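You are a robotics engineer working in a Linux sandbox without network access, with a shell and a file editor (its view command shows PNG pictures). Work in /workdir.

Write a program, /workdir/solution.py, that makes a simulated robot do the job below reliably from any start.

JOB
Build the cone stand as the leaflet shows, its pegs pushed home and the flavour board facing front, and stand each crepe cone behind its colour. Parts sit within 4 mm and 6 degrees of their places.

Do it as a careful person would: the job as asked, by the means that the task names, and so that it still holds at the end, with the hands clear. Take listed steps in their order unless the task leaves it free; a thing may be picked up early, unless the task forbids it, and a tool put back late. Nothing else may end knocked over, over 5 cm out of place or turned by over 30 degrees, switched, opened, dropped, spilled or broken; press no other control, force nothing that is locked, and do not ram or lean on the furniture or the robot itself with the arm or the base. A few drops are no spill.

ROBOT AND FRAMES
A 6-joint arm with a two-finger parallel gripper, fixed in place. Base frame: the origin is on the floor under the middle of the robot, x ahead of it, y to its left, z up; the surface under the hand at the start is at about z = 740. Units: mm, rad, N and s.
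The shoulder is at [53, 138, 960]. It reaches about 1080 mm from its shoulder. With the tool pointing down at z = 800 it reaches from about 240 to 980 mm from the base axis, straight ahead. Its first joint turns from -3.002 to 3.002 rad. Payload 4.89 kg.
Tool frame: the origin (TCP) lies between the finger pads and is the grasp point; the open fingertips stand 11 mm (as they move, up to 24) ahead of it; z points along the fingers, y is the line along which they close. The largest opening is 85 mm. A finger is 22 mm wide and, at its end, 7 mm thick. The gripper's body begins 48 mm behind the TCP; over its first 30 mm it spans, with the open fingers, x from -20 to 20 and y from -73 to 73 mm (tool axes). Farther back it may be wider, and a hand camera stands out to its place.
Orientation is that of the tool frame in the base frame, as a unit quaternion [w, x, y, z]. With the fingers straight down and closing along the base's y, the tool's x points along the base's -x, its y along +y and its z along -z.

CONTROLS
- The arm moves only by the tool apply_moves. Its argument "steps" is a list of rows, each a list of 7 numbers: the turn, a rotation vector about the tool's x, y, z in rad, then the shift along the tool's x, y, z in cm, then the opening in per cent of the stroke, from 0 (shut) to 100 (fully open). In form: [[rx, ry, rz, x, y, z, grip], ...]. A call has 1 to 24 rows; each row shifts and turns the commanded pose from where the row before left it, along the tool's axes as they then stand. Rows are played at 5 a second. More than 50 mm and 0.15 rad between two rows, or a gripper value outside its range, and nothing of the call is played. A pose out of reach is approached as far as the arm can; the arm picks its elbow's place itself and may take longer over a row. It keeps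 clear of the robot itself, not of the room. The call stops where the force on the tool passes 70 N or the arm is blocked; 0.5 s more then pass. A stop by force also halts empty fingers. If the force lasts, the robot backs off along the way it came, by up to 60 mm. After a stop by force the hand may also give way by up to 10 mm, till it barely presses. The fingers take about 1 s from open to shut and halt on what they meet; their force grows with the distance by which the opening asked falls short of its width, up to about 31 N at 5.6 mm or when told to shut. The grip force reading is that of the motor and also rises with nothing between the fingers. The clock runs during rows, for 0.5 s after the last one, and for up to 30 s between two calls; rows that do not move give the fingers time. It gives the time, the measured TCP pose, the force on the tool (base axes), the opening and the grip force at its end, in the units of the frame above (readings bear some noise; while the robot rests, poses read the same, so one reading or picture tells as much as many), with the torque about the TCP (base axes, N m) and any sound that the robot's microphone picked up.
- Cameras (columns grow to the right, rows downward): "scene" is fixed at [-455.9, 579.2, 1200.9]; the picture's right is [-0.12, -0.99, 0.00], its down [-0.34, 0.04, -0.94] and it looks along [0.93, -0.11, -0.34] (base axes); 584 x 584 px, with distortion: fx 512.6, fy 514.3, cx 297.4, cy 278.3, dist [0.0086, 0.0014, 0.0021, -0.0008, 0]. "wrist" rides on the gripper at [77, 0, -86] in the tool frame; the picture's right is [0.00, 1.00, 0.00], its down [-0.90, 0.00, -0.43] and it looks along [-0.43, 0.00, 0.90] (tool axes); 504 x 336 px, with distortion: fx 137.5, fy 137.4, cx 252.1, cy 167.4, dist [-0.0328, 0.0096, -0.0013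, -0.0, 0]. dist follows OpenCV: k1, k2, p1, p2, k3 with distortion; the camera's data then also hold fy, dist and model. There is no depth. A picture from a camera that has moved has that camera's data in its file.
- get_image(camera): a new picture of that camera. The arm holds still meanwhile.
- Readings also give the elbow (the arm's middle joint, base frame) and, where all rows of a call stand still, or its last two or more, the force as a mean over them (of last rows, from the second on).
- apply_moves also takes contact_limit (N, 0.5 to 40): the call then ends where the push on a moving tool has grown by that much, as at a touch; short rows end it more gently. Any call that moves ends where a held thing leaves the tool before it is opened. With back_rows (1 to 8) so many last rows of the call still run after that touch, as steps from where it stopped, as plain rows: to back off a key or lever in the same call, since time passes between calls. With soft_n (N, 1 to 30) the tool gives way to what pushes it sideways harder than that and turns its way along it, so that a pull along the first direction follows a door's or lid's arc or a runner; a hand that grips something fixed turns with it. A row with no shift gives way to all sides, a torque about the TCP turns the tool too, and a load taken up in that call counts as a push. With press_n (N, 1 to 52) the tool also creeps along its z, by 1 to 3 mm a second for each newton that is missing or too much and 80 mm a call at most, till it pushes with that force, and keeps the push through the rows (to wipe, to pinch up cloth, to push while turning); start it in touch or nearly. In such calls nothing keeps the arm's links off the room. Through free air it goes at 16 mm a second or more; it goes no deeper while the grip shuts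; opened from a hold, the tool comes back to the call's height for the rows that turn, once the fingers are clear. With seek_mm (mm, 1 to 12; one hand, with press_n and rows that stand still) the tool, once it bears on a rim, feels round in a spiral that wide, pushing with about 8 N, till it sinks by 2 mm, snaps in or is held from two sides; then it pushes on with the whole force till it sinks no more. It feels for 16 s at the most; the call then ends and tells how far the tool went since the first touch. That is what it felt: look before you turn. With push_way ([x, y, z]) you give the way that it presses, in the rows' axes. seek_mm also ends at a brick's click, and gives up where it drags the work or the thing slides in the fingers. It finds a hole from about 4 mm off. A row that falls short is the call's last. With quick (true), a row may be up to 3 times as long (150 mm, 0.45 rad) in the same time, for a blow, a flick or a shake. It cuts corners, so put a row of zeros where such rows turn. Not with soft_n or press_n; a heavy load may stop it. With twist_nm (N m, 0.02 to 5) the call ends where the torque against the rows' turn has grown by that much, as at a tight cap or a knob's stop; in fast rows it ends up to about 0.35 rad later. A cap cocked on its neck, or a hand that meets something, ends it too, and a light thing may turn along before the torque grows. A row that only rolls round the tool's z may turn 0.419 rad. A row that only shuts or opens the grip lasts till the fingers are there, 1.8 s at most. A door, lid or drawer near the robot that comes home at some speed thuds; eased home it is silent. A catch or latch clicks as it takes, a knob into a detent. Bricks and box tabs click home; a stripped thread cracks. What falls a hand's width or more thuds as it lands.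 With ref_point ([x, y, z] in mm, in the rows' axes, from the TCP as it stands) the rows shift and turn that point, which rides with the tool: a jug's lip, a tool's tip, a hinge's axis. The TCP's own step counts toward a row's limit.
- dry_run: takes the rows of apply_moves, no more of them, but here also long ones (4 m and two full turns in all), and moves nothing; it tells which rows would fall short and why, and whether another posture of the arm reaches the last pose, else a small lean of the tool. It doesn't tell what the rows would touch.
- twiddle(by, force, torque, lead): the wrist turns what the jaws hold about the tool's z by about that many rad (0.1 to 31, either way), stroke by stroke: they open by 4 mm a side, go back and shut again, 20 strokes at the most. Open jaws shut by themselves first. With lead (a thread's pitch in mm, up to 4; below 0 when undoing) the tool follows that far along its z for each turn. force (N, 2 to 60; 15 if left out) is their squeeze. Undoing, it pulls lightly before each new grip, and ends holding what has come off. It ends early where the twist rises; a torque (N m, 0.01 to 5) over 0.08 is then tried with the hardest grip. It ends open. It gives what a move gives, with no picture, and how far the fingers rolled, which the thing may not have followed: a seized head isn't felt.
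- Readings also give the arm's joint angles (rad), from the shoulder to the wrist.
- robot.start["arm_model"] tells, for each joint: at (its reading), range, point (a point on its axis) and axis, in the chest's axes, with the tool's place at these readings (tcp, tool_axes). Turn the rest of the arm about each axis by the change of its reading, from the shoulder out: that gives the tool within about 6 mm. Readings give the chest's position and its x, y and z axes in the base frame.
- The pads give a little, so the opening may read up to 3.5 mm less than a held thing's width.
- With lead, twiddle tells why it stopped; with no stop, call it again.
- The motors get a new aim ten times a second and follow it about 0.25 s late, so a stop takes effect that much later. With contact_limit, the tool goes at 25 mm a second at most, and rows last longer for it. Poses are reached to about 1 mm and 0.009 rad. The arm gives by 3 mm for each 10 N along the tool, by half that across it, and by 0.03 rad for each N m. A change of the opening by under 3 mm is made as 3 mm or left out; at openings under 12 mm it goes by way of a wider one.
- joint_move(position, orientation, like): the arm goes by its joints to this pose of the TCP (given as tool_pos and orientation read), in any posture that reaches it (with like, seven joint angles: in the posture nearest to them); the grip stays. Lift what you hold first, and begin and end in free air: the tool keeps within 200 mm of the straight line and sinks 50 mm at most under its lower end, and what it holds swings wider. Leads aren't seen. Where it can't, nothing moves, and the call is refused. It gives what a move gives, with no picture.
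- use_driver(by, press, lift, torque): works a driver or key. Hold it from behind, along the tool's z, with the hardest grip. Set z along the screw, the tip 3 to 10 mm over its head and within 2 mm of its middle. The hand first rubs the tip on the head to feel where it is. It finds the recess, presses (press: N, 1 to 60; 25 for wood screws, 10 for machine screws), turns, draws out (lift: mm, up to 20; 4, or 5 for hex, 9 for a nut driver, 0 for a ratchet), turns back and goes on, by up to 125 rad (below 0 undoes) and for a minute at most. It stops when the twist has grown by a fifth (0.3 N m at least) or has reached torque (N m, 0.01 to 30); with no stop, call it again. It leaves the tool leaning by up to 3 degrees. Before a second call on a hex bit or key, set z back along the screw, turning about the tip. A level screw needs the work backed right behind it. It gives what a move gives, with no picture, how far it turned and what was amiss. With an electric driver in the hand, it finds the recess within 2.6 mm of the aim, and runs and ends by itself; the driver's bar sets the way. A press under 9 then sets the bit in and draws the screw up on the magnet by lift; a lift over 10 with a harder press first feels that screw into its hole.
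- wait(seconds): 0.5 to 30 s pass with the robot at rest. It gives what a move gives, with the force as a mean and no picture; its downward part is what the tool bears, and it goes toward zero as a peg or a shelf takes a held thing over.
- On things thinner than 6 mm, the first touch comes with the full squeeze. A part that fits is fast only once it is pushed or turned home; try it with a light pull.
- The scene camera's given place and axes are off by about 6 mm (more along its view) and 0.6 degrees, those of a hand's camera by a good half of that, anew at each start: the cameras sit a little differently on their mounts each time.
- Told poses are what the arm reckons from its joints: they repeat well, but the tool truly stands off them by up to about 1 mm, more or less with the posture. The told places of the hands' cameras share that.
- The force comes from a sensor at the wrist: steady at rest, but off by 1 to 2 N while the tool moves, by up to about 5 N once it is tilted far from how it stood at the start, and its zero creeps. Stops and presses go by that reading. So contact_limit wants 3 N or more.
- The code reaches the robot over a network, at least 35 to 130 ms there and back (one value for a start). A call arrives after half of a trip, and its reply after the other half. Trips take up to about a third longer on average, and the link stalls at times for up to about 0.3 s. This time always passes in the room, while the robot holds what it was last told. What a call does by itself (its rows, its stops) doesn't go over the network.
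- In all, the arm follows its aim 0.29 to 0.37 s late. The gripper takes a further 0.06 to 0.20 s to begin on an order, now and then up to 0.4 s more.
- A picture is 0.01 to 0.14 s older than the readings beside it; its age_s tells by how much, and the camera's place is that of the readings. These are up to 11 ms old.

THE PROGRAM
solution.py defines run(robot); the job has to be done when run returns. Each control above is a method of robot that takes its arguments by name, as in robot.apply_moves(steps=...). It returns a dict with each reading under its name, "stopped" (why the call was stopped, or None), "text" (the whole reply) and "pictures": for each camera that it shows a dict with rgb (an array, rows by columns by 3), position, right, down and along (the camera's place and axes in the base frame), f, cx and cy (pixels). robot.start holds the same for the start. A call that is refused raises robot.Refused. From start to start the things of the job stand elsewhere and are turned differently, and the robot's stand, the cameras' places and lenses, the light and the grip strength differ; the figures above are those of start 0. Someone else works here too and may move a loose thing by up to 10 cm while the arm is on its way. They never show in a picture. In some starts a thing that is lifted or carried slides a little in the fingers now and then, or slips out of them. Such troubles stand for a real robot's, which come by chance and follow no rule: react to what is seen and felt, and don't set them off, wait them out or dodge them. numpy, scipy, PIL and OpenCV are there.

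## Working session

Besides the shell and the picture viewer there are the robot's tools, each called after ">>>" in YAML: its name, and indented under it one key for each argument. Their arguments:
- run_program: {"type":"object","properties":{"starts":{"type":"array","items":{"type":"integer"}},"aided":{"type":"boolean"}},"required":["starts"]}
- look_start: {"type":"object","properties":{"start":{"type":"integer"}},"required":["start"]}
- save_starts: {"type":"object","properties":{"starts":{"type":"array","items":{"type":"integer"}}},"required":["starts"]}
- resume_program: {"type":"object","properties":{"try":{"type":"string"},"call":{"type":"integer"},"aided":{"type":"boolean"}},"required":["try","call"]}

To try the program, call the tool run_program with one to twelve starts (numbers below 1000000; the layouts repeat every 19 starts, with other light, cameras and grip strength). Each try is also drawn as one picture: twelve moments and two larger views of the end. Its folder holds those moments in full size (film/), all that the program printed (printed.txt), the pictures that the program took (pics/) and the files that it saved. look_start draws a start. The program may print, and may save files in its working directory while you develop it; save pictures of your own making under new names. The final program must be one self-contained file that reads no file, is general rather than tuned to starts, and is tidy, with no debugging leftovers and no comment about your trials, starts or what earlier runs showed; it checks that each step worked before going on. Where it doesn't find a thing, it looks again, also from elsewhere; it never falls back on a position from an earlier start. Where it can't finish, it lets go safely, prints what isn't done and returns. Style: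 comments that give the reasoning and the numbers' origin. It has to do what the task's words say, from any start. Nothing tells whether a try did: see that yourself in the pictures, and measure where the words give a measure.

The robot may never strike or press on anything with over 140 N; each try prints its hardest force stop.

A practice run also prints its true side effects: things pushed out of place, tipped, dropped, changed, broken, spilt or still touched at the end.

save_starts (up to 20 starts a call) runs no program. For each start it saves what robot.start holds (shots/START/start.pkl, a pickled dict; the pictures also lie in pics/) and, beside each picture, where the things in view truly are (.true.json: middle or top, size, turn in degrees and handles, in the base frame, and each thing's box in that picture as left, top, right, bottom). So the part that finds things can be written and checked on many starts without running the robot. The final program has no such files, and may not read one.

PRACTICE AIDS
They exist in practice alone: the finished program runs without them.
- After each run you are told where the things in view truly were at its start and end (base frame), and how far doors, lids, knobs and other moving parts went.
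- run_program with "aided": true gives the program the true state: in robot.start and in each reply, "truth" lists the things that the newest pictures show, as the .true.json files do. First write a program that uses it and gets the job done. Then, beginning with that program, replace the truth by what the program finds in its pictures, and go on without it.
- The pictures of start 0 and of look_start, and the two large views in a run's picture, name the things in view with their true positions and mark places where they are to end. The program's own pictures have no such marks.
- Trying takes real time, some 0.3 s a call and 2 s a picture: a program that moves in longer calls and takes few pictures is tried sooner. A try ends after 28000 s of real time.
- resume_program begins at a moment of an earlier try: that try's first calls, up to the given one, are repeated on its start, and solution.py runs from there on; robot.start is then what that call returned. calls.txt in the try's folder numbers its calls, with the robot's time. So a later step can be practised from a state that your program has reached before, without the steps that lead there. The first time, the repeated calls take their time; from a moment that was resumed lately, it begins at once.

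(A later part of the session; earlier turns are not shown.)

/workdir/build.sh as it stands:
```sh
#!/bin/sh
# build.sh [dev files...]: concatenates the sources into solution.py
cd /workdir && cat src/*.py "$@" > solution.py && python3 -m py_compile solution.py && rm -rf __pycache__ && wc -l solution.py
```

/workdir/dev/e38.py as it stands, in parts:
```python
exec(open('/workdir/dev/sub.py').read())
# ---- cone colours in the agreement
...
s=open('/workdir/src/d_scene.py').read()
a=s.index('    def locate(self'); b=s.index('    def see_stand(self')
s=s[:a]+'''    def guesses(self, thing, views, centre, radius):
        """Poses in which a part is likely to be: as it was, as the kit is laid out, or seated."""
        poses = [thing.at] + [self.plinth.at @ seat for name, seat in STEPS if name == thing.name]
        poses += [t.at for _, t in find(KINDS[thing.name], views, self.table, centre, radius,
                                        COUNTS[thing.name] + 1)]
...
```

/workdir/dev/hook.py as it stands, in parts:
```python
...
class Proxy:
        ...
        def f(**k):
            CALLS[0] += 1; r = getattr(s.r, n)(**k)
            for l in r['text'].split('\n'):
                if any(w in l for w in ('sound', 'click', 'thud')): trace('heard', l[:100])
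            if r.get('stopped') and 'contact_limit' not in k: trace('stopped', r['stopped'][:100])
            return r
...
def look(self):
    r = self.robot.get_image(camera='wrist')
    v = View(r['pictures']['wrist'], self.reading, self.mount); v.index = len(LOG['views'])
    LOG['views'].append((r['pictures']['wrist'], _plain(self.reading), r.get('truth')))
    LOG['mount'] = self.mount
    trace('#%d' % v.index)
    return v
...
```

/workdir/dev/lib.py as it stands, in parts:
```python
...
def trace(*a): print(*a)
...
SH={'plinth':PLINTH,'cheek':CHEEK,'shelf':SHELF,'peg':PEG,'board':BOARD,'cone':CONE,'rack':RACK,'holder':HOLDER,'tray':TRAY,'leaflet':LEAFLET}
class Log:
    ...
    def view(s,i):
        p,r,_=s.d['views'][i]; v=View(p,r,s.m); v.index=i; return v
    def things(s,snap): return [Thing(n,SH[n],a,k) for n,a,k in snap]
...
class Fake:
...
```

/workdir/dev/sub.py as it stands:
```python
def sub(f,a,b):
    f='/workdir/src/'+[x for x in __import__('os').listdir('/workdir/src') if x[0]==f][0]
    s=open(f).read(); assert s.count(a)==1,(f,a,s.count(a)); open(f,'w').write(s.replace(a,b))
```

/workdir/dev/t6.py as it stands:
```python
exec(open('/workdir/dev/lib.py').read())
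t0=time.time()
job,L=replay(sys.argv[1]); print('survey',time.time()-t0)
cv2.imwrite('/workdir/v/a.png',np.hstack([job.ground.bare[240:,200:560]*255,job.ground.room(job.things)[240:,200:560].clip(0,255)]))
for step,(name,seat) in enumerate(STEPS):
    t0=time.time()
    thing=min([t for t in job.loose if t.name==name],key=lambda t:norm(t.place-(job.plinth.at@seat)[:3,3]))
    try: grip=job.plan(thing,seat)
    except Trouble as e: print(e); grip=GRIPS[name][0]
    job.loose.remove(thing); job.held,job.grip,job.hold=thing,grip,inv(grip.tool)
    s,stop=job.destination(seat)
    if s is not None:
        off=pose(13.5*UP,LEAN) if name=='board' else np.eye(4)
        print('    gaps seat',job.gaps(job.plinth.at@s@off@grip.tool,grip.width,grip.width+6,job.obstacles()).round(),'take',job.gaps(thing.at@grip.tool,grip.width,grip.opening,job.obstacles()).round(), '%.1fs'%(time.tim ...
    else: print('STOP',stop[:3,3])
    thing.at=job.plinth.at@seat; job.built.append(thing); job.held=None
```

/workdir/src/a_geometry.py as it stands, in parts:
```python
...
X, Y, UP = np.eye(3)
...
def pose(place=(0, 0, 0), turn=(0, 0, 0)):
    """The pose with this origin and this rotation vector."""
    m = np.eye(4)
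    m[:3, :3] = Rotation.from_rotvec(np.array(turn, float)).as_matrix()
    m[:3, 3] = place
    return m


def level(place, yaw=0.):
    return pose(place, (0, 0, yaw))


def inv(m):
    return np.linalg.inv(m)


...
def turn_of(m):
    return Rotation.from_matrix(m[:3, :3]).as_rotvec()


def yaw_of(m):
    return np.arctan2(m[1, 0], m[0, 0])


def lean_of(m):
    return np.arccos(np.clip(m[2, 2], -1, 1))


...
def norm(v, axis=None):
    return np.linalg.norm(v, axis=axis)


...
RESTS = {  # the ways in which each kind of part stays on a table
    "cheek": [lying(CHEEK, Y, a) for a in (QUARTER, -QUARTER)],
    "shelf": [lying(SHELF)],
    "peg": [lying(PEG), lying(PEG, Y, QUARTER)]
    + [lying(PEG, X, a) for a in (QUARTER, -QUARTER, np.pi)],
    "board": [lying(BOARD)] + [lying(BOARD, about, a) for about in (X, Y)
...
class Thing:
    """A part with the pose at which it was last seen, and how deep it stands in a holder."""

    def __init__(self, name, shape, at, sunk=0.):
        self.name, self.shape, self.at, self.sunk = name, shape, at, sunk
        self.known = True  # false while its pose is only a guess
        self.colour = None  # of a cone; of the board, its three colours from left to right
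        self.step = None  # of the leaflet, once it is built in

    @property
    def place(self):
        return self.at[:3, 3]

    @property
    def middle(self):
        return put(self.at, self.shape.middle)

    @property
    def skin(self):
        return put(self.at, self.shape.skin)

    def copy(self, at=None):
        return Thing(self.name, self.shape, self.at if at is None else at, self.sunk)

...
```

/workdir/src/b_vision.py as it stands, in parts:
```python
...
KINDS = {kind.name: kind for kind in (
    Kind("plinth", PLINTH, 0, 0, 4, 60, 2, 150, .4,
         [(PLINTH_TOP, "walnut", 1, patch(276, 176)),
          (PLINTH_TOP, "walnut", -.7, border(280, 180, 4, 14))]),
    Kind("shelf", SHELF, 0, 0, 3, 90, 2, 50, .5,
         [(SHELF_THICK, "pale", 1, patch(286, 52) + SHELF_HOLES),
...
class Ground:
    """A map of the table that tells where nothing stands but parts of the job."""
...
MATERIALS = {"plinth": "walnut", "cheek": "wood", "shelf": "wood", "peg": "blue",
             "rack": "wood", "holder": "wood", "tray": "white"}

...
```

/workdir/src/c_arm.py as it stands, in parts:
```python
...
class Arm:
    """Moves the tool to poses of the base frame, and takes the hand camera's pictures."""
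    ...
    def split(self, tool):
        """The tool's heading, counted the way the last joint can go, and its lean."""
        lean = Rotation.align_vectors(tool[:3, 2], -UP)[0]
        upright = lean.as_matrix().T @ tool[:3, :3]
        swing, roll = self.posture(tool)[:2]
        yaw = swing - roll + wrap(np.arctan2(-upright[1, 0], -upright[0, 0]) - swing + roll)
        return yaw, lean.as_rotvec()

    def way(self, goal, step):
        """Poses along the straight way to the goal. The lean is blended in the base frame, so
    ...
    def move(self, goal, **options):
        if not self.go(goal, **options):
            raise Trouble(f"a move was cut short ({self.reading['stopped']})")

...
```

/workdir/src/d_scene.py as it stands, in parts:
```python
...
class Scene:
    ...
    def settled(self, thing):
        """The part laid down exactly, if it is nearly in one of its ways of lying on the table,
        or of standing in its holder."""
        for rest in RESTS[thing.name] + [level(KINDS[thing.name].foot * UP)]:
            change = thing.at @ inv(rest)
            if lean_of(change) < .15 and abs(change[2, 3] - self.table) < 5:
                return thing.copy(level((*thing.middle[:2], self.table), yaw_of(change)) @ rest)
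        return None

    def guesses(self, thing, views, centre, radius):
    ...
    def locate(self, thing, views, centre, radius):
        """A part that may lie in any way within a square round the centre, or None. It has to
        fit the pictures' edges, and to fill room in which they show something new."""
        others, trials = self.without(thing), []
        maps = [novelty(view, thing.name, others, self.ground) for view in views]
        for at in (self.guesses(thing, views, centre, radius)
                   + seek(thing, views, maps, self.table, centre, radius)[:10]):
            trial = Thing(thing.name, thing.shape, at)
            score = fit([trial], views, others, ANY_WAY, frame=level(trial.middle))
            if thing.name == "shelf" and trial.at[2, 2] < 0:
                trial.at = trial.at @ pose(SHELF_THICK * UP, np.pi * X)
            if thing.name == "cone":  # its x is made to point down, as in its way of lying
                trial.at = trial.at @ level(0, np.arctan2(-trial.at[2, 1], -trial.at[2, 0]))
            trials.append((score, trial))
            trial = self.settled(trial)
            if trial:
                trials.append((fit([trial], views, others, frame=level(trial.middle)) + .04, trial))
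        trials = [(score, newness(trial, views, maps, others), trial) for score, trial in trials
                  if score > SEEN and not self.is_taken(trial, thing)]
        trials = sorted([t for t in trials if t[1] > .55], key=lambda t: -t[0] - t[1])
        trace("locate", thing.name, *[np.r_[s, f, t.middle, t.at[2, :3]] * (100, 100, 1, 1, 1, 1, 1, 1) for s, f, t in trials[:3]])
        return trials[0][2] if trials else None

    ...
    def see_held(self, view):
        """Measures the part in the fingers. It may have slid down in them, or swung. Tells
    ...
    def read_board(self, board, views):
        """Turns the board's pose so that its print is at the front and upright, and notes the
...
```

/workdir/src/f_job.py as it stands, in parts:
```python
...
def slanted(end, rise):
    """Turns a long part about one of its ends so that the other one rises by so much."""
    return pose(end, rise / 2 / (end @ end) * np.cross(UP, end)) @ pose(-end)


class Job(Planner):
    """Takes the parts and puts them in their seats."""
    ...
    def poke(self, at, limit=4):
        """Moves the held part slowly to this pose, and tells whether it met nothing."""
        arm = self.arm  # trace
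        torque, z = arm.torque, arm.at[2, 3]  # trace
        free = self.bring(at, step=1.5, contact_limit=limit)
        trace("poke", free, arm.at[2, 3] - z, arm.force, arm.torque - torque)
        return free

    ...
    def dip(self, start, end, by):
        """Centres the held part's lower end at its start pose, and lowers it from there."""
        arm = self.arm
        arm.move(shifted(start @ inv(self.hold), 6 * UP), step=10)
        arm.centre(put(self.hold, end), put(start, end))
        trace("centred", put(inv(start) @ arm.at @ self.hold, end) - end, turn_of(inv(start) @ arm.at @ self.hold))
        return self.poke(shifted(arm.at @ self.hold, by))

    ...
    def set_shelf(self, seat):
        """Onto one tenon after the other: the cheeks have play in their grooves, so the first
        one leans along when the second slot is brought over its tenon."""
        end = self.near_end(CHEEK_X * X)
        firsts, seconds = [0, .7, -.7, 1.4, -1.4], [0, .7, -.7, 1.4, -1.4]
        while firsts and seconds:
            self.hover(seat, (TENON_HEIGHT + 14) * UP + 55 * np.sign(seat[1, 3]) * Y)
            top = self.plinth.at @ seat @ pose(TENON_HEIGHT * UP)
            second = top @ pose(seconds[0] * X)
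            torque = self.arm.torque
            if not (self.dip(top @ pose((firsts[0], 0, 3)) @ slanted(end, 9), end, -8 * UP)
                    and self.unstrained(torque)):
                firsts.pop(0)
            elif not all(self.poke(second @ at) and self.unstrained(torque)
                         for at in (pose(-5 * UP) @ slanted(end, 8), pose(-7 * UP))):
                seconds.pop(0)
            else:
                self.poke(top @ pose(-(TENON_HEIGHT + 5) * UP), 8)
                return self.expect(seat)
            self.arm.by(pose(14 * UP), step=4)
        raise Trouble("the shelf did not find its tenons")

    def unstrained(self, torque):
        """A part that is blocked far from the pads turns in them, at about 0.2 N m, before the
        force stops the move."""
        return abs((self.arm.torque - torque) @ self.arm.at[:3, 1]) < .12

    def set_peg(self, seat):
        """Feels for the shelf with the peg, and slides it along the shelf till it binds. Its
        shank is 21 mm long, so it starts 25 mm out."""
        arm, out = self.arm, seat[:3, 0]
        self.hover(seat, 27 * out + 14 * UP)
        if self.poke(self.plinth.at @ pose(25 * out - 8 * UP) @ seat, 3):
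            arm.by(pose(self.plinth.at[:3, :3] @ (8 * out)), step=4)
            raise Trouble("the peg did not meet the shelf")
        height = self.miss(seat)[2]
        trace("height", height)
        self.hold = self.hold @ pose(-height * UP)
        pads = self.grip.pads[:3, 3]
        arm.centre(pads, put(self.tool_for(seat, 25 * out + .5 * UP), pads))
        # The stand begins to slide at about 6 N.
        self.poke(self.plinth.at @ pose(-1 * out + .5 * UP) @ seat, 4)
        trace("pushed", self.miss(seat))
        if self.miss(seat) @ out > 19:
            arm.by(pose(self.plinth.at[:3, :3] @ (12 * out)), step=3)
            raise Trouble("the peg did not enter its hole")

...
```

```bash
cd /workdir && cat > dev/e39.py <<'E'
exec(open('/workdir/dev/sub.py').read())
sub('d','''        for rest in RESTS[thing.name] + [level(KINDS[thing.name].foot * UP)]:
            change = thing.at @ inv(rest)
            if lean_of(change) < .15 and abs(change[2, 3] - self.table) < 5:
                return thing.copy(level((*thing.middle[:2], self.table), yaw_of(change)) @ rest)
        return None
''','''        ways = [thing.copy(level((*thing.middle[:2], self.table), yaw_of(thing.at @ inv(rest))) @ rest)
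                for rest in RESTS[thing.name] + [level(KINDS[thing.name].foot * UP)]
                if lean_of(thing.at @ inv(rest)) < .15]
        ways = [way for way in ways if norm(way.middle - thing.middle) < 5]
        return min(ways, key=lambda way: norm(way.middle - thing.middle), default=None)
''')
E
python3 dev/e39.py; cat >> dev/lib.py <<'E'
def _dec(x):
    if isinstance(x, tuple) and x and isinstance(x[0], str) and x[0] == 'T':
        t = Thing(x[1]['name'], SH[x[2]], None); t.__dict__.update(x[1]); return t
    if isinstance(x, list): return [_dec(y) for y in x]
    return x
def job_at(run,k):
    L=Log(run); p=L.d['points'][k]; job=Job(Fake(p['start'])); a=job.arm
    a.mount=L.m; a.aim,a.opening,a.reading=p['aim'],p['opening'],p['reading']
    job.__dict__.update({k:_dec(v) for k,v in p['job'].items()})
    g=Ground.__new__(Ground); g.height=p['bare'][0]; g.bare=np.unpackbits(p['bare'][1]).reshape(600,600); axis=(np.arange(600)-299.5)*5
    g.grid=np.stack(np.meshgrid(axis,axis,[g.height],indexing='ij'),-1)[:,:,0]; job.ground=g
    return job,L,p['view']
E
cat > dev/q4.py <<'E'
exec(open('/workdir/dev/lib.py').read())
import re
def searches(run):
    txt=open(glob.glob(f'/workdir/runs/{run}*/trace.txt')[0]).read()
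    return [int(m) for m in re.findall(r'== point (\d+)[^\n]*\nsearching',txt)]
for run,n in [a.split(':') for a in sys.argv[1:]]:
  for k in searches(run)[:int(n)]:
    job,L,i=job_at(run,k); thing=[t for t in job.loose if not t.known][0]
    V=[L.view(j) for j in range(i,i+4)]; size=np.ptp(thing.shape.skin,axis=0).max(); t0=time.time()
    print(run,k,thing.name,thing.middle, [t['centre'] for t in L.d['views'][i][2] if thing.name in t['name'] and norm(np.array(t['centre'])-thing.middle)<150][:2])
    job.locate(thing,V,np.r_[thing.middle[:2],job.table+60],170+size/2); print('   %.1fs'%(time.time()-t0))
E
python3 dev/q4.py 032_start9:9 032_start11:2 032_start12:1 032_start14:1 032_start15:1 2>&1 | cut -c1-200
```

```text
032_start9 5 peg [620.87 211.78 747.96] [[635.0, 83.0, 748.0], [614.0, 218.0, 748.0]]
locate peg [101.05  76.12 613.85 216.96 747.96   0.     0.     1.  ] [100.73  76.04 613.82 216.96 747.96   0.     0.     1.  ] [100.58  75.96 613.82 216.96 747.96   0.     0.     1.  ]
   8.3s
032_start9 6 peg [613.75 216.68 747.96] [[635.0, 83.0, 748.0], [607.0, 222.0, 748.0]]
locate peg [ 93.54  77.24 606.87 221.87 747.96   0.     0.     1.  ] [ 93.36  77.24 606.89 221.88 747.96   0.     0.     1.  ] [ 90.07  76.96 607.45 221.88 750.71   0.14   0.17   0.97]
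   6.6s
032_start9 7 peg [606.18 221.6  747.96] [[635.0, 83.0, 748.0], [599.0, 226.0, 748.0]]
locate peg [100.43  77.75 598.77 225.73 747.96   0.     0.     1.  ] [100.37  77.8  598.75 225.74 747.96   0.     0.     1.  ] [100.28  77.79 598.72 225.75 747.96   0.     0.     1.  ]
   7.2s
032_start9 8 peg [599.03 225.55 747.96] [[635.0, 83.0, 748.0], [591.0, 231.0, 748.0]]
locate peg [ 95.03  76.96 590.72 230.28 747.96   0.     0.     1.  ] [ 95.03  76.95 590.72 230.28 747.96   0.     0.     1.  ] [ 94.97  76.88 590.72 230.3  747.96   0.     0.     1.  ]
   6.4s
032_start9 9 peg [590.68 229.46 747.96] [[583.0, 240.0, 748.0]]
locate peg [100.08  75.6  582.45 239.36 747.96   0.     0.     1.  ] [ 94.83  76.32 582.41 239.48 749.77  -0.     0.01   1.  ] [ 92.7   77.88 583.17 239.41 747.91   0.14  -0.2    0.97]
   7.2s
032_start9 10 peg [512.13 237.15 747.84] [[512.0, 238.0, 748.0]]
locate peg [ 96.93  76.28 512.3  236.62 747.96   0.     0.     1.  ] [ 96.72  76.09 512.23 236.66 747.96   0.     0.     1.  ] [ 93.24  77.01 512.44 236.74 748.99   0.01   0.04   1.  ]
   8.3s
032_start9 15 board [213.9  776.73 773.01] [[214.0, 778.0, 773.0]]
locate board [ 99.8   67.78 213.98 776.94 773.01   0.     0.     1.  ] [ 99.79  67.78 213.98 776.94 773.01   0.     0.     1.  ] [ 95.26  68.65 214.1  776.88 772.21   0.    -0.     1.  ]
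   6.0s
032_start9 16 board [532.5  538.69 756.  ] []
locate board [ 85.06  60.97 440.22 430.03 765.04  -0.02   0.05   1.  ] [ 73.23  57.63 441.03 430.5  769.01   0.     0.     1.  ]
   6.1s
032_start9 17 board [551.32 524.66 753.55] []
locate board [ 85.01  56.22 441.67 434.76 769.01   0.     0.     1.  ] [ 80.02  56.27 442.06 432.08 769.69   0.04  -0.08   1.  ]
   6.5s
032_start11 6 peg [163.57 671.63 748.28] [[151.0, 769.0, 748.0], [199.0, 707.0, 748.0]]
locate peg [ 94.26  73.75 199.2  707.12 748.28   0.     0.     1.  ] [ 91.49  73.58 199.42 707.4  748.4   -0.01   0.07   1.  ] [ 78.49  74.81 192.03 715.83 758.43  -1.     0.     0.  ]
   7.3s
032_start11 12 cone [556.25 662.17 886.72] [[557.0, 560.0, 846.0], [557.0, 661.0, 886.0]]
locate cone [ 86.69  67.48 556.81 662.73 885.62  -0.04  -0.     1.  ] [ 86.53  67.53 556.82 662.72 885.62  -0.04   0.     1.  ]
   4.7s
032_start12 3 shelf [361.14 523.64 746.31] [[312.0, 533.0, 746.0]]
locate shelf [102.25  91.84 311.69 534.52 746.31   0.     0.     1.  ] [102.23  91.66 311.76 534.59 746.31   0.     0.     1.  ] [ 98.27  91.8  311.83 534.61 746.19   0.    -0.05   1.  ]
   8.4s
032_start14 12 cone [617.82 368.52 908.04] [[562.0, 409.0, 886.0], [506.0, 448.0, 886.0]]
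locate cone [ 71.88  62.37 615.1  370.27 884.2   -0.07  -0.     1.  ] [ 59.98  64.11 502.77 443.03 830.6   -0.18  -0.     0.98]
   5.0s
032_start15 5 peg [617.65 160.5  747.99] [[610.0, 167.0, 748.0], [660.0, 49.0, 748.0]]
locate peg [ 97.2   74.6  607.87 166.88 747.99   0.     0.     1.  ] [ 97.13  74.59 607.87 166.88 747.99   0.     0.     1.  ] [ 91.91  75.12 607.96 166.95 747.83   0.1   -0.11   0.99]
   7.8s
```

```bash
cd /workdir && cat > dev/e40.py <<'E'
exec(open('/workdir/dev/sub.py').read())
sub('b','''             "rack": "wood", "holder": "wood", "tray": "white"}''','''             "board": "white", "rack": "wood", "holder": "wood", "tray": "white"}''')
E
python3 dev/e40.py; python3 dev/q4.py 032_start9:9 2>&1 | tail -9 | cut -c1-150; for r in 032_start13 032_start9 032_start15 032_start2; do echo $r; python3 dev/t6.py $r 2>&1 | grep -A1 "plan peg" | grep -v "^--" | cut -c1-170; done
cat > dev/q1.py <<'E'
exec(open('/workdir/dev/lib.py').read())
for run in '032_start9 032_start16 032_start11 032_start14 031_start0'.split():
    L=Log(run); f=[x for x in L.fits if len(x['views'])==4 and x['end'][0][0]=='board'][0]
    b=L.things(f['end'])[0]; job,_,_=job_at(run,0); job.loose=[]
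    job.read_board(b,[L.view(i) for i in f['views']]); print(run,b.colour)
E
python3 dev/q1.py
```

```text
032_start9 15 board [213.9  776.73 773.01] [[214.0, 778.0, 773.0]]
locate board [ 99.8   58.63 213.98 776.94 773.01   0.     0.     1.  ] [ 99.79  58.63 213.98 776.94 773.01   0.     0.     1.  ] [ 95.26  59.39 214.1 
   5.8s
032_start9 16 board [532.5  538.69 756.  ] []
locate board
   7.6s
032_start9 17 board [551.32 524.66 753.55] []
locate board
   9.8s
032_start13
plan peg 90.54239545826321 12.0 [-0.2   0.   -0.98] 80
STOP [547.4  127.5  741.52]
plan peg 8.690016166972239 0 [-0.  0. -1.] 0
    gaps seat [  2.   1.   3.   6.  14.  75.  66.  81. 159.] take [  2.   8.  40.  57.  59.  99.  99.  95. 184.] 0.0s
plan peg 6.162500000000262 0 [-0.  0. -1.] 0
    gaps seat [  2.   1.  22.  39.  54.  99.  88.  99. 189.] take [  2.   8.  40.  57.  62.  69.  58.  99. 120.] 0.0s
plan peg 6.162499999999906 0 [-0.  0. -1.] 0
    gaps seat [  2.   1.  22.  39.  54.  99.  88.  99. 189.] take [  2.   8.  40.  57.  72.  99.  99.  99. 192.] 0.0s
032_start9
plan peg 91.57133478155097 12.0 [-0.34  0.   -0.94] 80
STOP [512.6  237.5  741.51]
plan peg 8.690016166972384 0 [-0.  0. -1.] 0
    gaps seat [  2.   1.   3.   6.  14.  75.  72.  74. 159.] take [  2.   8.  40.  49.  53.  75.  48.  99. 122.] 0.0s
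plan peg 6.1624999999999535 0 [-0.  0. -1.] 0
    gaps seat [  2.   1.  22.  39.  54.  99.  88.  99. 189.] take [  2.   8.  40.  57.  45.  87.  99.  99. 130.] 0.0s
plan peg 6.162500000000014 0 [-0.  0. -1.] 0
    gaps seat [  2.   1.  22.  39.  54.  99.  94.  94. 189.] take [  2.   8.  40.  53.  52.  79.  66.  99. 166.] 0.0s
032_start15
plan peg 92.1139771931751 12.0 [-0.34  0.   -0.94] 80
STOP [542.6  137.5  741.54]
plan peg 8.690016166972594 0 [-0.  0. -1.] 0
    gaps seat [  2.   1.   3.   6.  14.  75.  72.  74. 159.] take [  2.   8.  24.  11.  10.  74.  74.  78. 107.] 0.0s
plan peg 6.162500000000415 0 [-0.  0. -1.] 0
    gaps seat [  2.   1.  22.  39.  54.  99.  94.  94. 189.] take [  2.   8.  40.  40.  37.  57.  95.  51. 115.] 0.0s
plan peg 6.162500000000344 0 [-0.  0. -1.] 0
    gaps seat [  2.   1.  22.  39.  54.  99.  94.  94. 189.] take [  2.   8.  40.  57.  72.  99.  99.  99. 170.] 0.0s
032_start2
plan peg 91.57133478155065 12.0 [-0.34  0.   -0.94] 80
STOP [627.4  257.5  741.55]
plan peg 8.690016166972256 0 [-0.  0. -1.] 0
    gaps seat [  2.   1.   3.   6.  14.  75.  66.  81. 159.] take [  2.   8.  20.  37.  52.  99.  85.  90. 122.] 0.0s
plan peg 6.162500000000346 0 [-0.  0. -1.] 0
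    gaps seat [  2.   1.  22.  39.  54.  99.  94.  94. 189.] take [ 2.  8. 18. 17. 15. 32. 41. 89. 98.] 0.0s
plan peg 6.162499999999631 0 [-0.  0. -1.] 0
    gaps seat [  2.   1.  22.  39.  54.  99.  88.  99. 189.] take [  2.   8.  22.  38.  52.  99.  98.  90. 149.] 0.0s
patches [0.77 0.49 0.43] [-0.1  -1.47 -0.1 ]
patches [0.33 0.32 0.31] [-0.01  0.01  0.03]
patches [0.32 0.38 0.36] [ 0.01 -0.02 -0.01]
patches [0.33 0.43 0.4 ] [-0.04 -0.3  -0.08]
032_start9 ['red', 'yellow', 'brown']
patches [0.84 0.51 0.42] [-0.13 -1.1  -0.17]
patches [0.31 0.33 0.3 ] [0.03 0.02 0.04]
patches [0.3  0.38 0.33] [ 0.04 -0.02  0.04]
patches [0.31 0.44 0.46] [-0.05 -0.29 -0.05]
032_start16 ['red', 'yellow', 'brown']
patches [0.76 0.5  0.41] [-0.16 -1.23 -0.1 ]
patches [0.32 0.34 0.3 ] [0.   0.   0.02]
patches [0.32 0.41 0.34] [ 0.   -0.05 -0.01]
patches [0.33 0.44 0.44] [-0.04 -0.29 -0.12]
032_start11 ['red', 'yellow', 'brown']
patches [0.73 0.51 0.42] [-0.14 -0.93 -0.1 ]
patches [0.32 0.33 0.3 ] [0.01 0.01 0.03]
patches [0.32 0.37 0.33] [ 0.02 -0.02  0.01]
patches [0.35 0.45 0.44] [-0.05 -0.29 -0.16]
032_start14 ['red', 'yellow', 'brown']
patches [0.74 0.45 0.38] [-0.1  -1.02 -0.18]
patches [0.29 0.3  0.28] [0.05 0.03 0.05]
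patches [0.3  0.36 0.29] [ 0.04 -0.02  0.03]
patches [0.31 0.42 0.43] [-0.08 -0.31 -0.06]
031_start0 ['red', 'yellow', 'brown']
```

```bash
cd /workdir && sed -i 's/if t\[1\] > .55\]/if t[1] > .54]/' src/d_scene.py && awk '/== point .* shelf/{p=1} /== point .* peg/{p=0} p' runs/032_start2/trace.txt | cut -c1-150 | head -120
```

```text
== point 2 shelf call 88 t 172.10
plan shelf 1.56 0.000 [-0.0 0.0 -1.0] 0
#25 spot shelf 0.94 [0.176 -0.146 0.000]
#26 spot shelf 0.90 [-0.064 0.056 0.000]
gripped 56.00 22.80 [-0.7 1.0 0.7]
lifted 56.00 [-0.9 0.2 -2.0]
#27 held 0.86 [1.4 0.9 0.2] [-0.000 -0.000 0.000] [0.9 0.9 0.0]
#28 held 0.86 [-0.032 -0.051 0.030] [0.000 0.001 -0.000] [0.9 0.8 0.1]
stand 0.84 [-0.108 0.382 0.044] -0.007
#29 held 0.85 [0.014 0.005 -0.027] [-0.000 -0.001 0.000] [0.9 0.8 0.0]
stand 0.88 [0.372 0.097 -0.197] 0.001
centred [0.1 -0.1 -0.8] [0.003 0.000 -0.002]
poke True -7.20 [-0.8 0.3 -0.4] [-0.050 0.060 -0.010]
poke True -0.40 [-0.400 0.500 -0.100] [0.000 0.040 0.000]
poke True -6.60 [-0.6 1.2 -0.4] [-0.130 -0.040 0.010]
poke False -22.30 [-1.1 0.3 0.6] [0.150 -0.070 0.010]
after [-0.188 0.282 0.162] [-1.1 0.3 0.6] [-0.030 -0.170 0.030]
#30 stand 0.90 [-0.3 -0.9 0.1] -0.004
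sits 0.89 0.91 [-0.162 0.131 0.110] 0.004
== point 3 shelf call 117 t 223.00
plan shelf 1.56 0.000 [-0.0 0.0 -1.0] 0
#31 spot shelf 0.94 [-0.045 -0.481 0.000]
#32 spot shelf 0.89 [-0.051 -0.138 0.000]
gripped 56.00 22.70 [-1.3 0.7 0.0]
lifted 56.00 [-1.2 0.6 -1.6]
#33 held 0.85 [1.2 0.9 0.1] [-0.000 0.003 0.001] [1.7 0.9 0.2]
#34 held 0.84 [0.026 -0.076 -0.053] [0.000 0.001 -0.000] [1.7 0.8 0.2]
stand 0.85 [-0.6 0.0 0.3] 0.005
#35 held 0.83 [-0.018 0.027 0.111] [-0.000 0.001 -0.000] [1.7 0.8 0.3]
stand 0.82 [0.5 0.4 0.4] -0.001
centred [0.195 -0.140 0.134] [-0.001 0.001 -0.002]
poke True -8.30 [-1.0 0.8 -1.5] [0.090 -0.130 -0.030]
poke True 0.000 [0.2 1.1 -1.0] [0.080 0.110 -0.080]
poke True -5.30 [0.1 1.8 1.2] [-0.150 -0.250 0.110]
#36 held 0.86 [0.005 -0.028 -0.070] [0.000 -0.001 0.000] [1.7 0.8 0.2]
stand 0.87 [-1.0 -0.3 0.1] 0.003
#37 held 0.86 [-0.008 0.042 0.078] [-0.000 0.001 -0.000] [1.7 0.8 0.3]
stand 0.80 [0.332 0.207 0.016] 0.001
centred [-0.1 0.7 0.1] [-0.004 0.004 -0.002]
poke True -7.30 [-1.3 1.2 0.2] [0.050 -0.090 -0.050]
#38 held 0.86 [0.010 -0.050 -0.103] [0.000 -0.002 0.000] [1.7 0.8 0.2]
stand 0.87 [0.374 -0.402 -0.210] -0.001
#39 held 0.85 [-0.036 0.035 0.097] [-0.000 0.001 -0.000] [1.7 0.8 0.3]
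stand 0.81 [-0.005 0.234 0.136] 0.001
centred [-0.283 0.368 -0.024] [0.004 -0.000 -0.001]
poke True -7.70 [0.2 1.6 0.1] [0.060 0.040 -0.130]
#40 held 0.85 [-0.003 -0.033 -0.037] [0.000 -0.001 0.000] [1.7 0.8 0.2]
stand 0.87 [-0.309 0.023 0.051] -0.000
#41 held 0.83 [-0.021 0.051 0.054] [-0.000 0.001 -0.000] [1.6 0.8 0.3]
stand 0.79 [0.089 0.275 -0.045] 0.002
centred [-0.138 0.204 -0.130] [-0.006 0.003 -0.004]
poke True -7.70 [-1.0 0.3 -0.8] [0.120 0.050 -0.040]
poke True -0.30 [-0.1 1.9 -0.2] [-0.090 0.110 -0.080]
#42 held 0.84 [-0.001 -0.056 -0.012] [0.000 -0.001 0.000] [1.6 0.8 0.3]
stand 0.86 [0.3 -0.5 -0.2] -0.001
#43 held 0.83 [-0.028 0.037 0.041] [-0.000 0.001 -0.000] [1.6 0.8 0.3]
stand 0.81 [-0.051 0.451 0.328] 0.002
centred [-0.091 -0.077 -0.228] [-0.002 0.004 -0.003]
poke True -7.50 [-0.5 1.7 1.5] [0.190 -0.030 -0.180]
#44 held 0.86 [0.022 -0.043 -0.063] [0.000 0.003 0.000] [1.6 0.8 0.2]
stand 0.86 [-0.146 -0.321 0.007] -0.002
#45 held 0.83 [-0.024 0.053 0.032] [-0.000 0.001 -0.000] [1.6 0.8 0.3]
stand 0.80 [0.138 0.030 -0.115] 0.001
centred [0.341 -0.245 -0.432] [-0.006 0.000 0.002]
poke True -6.70 [0.0 1.6 1.0] [0.240 0.080 -0.180]
#46 held 0.84 [0.027 -0.013 -0.096] [0.000 0.010 0.001] [1.6 0.8 0.2]
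stand 0.86 [-0.311 -0.161 0.043] -0.000
#47 held 0.84 [-0.008 0.016 0.008] [-0.000 0.001 0.000] [1.6 0.8 0.2]
stand 0.80 [0.435 0.166 0.014] 0.001
centred [-0.5 -0.8 -0.5] [-0.005 -0.002 0.001]
poke True -6.60 [-1.3 0.8 1.7] [0.270 -0.080 -0.090]
TROUBLE shelf the shelf did not find its tenons [598.5 561.5 946.2]
== point 4 shelf call 223 t 386.40
#48 held 0.84 [-0.009 -0.015 -0.012] [0.000 0.007 -0.000] [1.6 0.8 0.1]
stand 0.88 [-0.461 0.205 0.112] -0.001
#49 held 0.84 [-0.019 0.009 0.034] [-0.000 -0.000 -0.000] [1.6 0.8 0.2]
stand 0.78 [-0.244 -0.265 -0.357] 0.001
centred [-0.1 0.7 0.1] [0.001 -0.004 0.000]
poke True -7.10 [-0.6 1.3 0.6] [0.200 0.200 -0.080]
#50 held 0.82 [0.018 -0.017 -0.087] [0.000 -0.000 0.000] [1.6 0.8 0.1]
stand 0.88 [0.6 -0.0 0.3] -0.001
#51 held 0.83 [-0.009 0.024 0.069] [-0.000 0.000 -0.000] [1.6 0.8 0.2]
stand 0.78 [0.021 0.062 -0.045] 0.002
centred [-0.7 0.3 -0.2] [-0.002 0.002 0.000]
poke True -8.00 [-0.8 0.9 -0.5] [0.020 -0.020 -0.070]
poke True 0.20 [0.1 1.1 -1.1] [0.050 0.100 -0.050]
#52 held 0.83 [0.014 -0.023 -0.057] [0.000 -0.001 0.000] [1.6 0.8 0.1]
stand 0.86 [-0.1 -0.6 0.4] 0.004
#53 held 0.82 [-0.020 0.016 0.054] [-0.000 0.000 -0.000] [1.6 0.8 0.2]
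stand 0.76 [0.182 0.441 0.017] 0.004
centred [-0.451 -0.394 0.159] [-0.003 0.004 -0.001]
poke True -7.10 [0.1 2.1 0.9] [0.150 0.080 -0.210]
#54 held 0.83 [-0.009 0.001 -0.001] [0.000 0.002 0.000] [1.6 0.8 0.2]
stand 0.87 [-0.229 0.105 -0.321] -0.010
#55 held 0.83 [0.007 0.002 -0.020] [0.000 -0.001 0.000] [1.6 0.8 0.1]
stand 0.79 [-0.022 0.173 -0.197] 0.002
centred [0.1 -0.6 0.0] [-0.004 0.002 0.002]
poke True -7.40 [-0.1 0.6 1.8] [0.340 0.190 -0.100]
#56 held 0.84 [-0.057 -0.029 -0.019] [0.000 0.006 0.000] [1.6 0.8 0.1]
stand 0.89 [-0.009 -0.124 -0.062] -0.002
#57 held 0.85 [-0.013 0.023 0.084] [-0.000 0.001 -0.000] [1.5 0.8 0.2]
stand 0.80 [0.027 -0.093 0.117] 0.001
centred [-0.069 0.326 -0.023] [0.000 -0.001 0.003]
poke True -8.30 [-1.0 1.8 -0.5] [0.030 -0.060 -0.090]
poke True 0.10 [-0.2 0.9 0.4] [0.190 0.120 -0.050]
#58 held 0.84 [0.014 -0.026 -0.067] [0.000 -0.001 0.000] [1.6 0.8 0.1]
stand 0.86 [0.265 0.055 0.040] -0.001
#59 held 0.84 [-0.006 0.028 0.024] [-0.000 0.000 -0.000] [1.5 0.8 0.1]
stand 0.78 [-0.263 0.014 0.025] 0.002
centred [0.8 0.1 0.6] [0.001 -0.003 -0.002]
poke True -7.90 [-1.1 2.2 1.4] [-0.010 0.020 -0.130]
poke True -1.90 [-0.2 0.7 -0.3] [0.100 -0.020 -0.020]
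poke True -5.30 [-0.6 0.8 -1.1] [-0.150 -0.010 0.070]
poke False -23.90 [-1.5 0.8 0.9] [0.080 -0.120 -0.040]
after [0.1 1.1 -0.5] [-1.5 0.8 0.9] [0.020 -0.270 -0.100]
#60 stand 0.80 [0.2 -0.8 -1.1] -0.003
sits 0.88 0.91 [0.2 0.8 0.7] 0.006
```

```bash
cd /workdir && cat > dev/e41.py <<'E'
exec(open('/workdir/dev/sub.py').read())
sub('f','''            torque = self.arm.torque
            if not (self.dip(top @ pose((firsts[0], 0, 3)) @ slanted(end, 9), end, -8 * UP)
                    and self.unstrained(torque)):
                firsts.pop(0)
            elif not all(self.poke(second @ at) and self.unstrained(torque)
                         for at in (pose(-5 * UP) @ slanted(end, 8), pose(-7 * UP))):
                seconds.pop(0)
''','''            hold = self.hold
            if not (self.dip(top @ pose((firsts[0], 0, 3)) @ slanted(end, 9), end, -9 * UP)
                    and self.has_kept(hold)):
                firsts.pop(0)
            elif not (self.poke(second @ pose(-6 * UP) @ slanted(end, 9))
                      and self.poke(second @ pose(-7 * UP)) and self.has_kept(hold)):
                seconds.pop(0)
''')
sub('f','''    def unstrained(self, torque):
        """A part that is blocked far from the pads turns in them, at about 0.2 N m, before the
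        force stops the move."""
        return abs((self.arm.torque - torque) @ self.arm.at[:3, 1]) < .12
''','''    def has_kept(self, hold):
        """A shelf whose end lands on a tenon turns in the pads before the force stops the move:
        by about 0.04 rad, where one that only rubs on the tenon turns by 0.01 at most."""
        self.see_held(self.look())
        return norm(turn_of(inv(hold) @ self.hold)) < .02
''')
sub('c','''    @property
    def torque(self):
        return np.array(self.reading["torque"])

''','')
E
python3 dev/e41.py; cat >> dev/hook.py <<'E'
Arm.torque = property(lambda s: np.array(s.reading['torque']))
E
./build.sh dev/hook.py
```

```text
2283 solution.py
```

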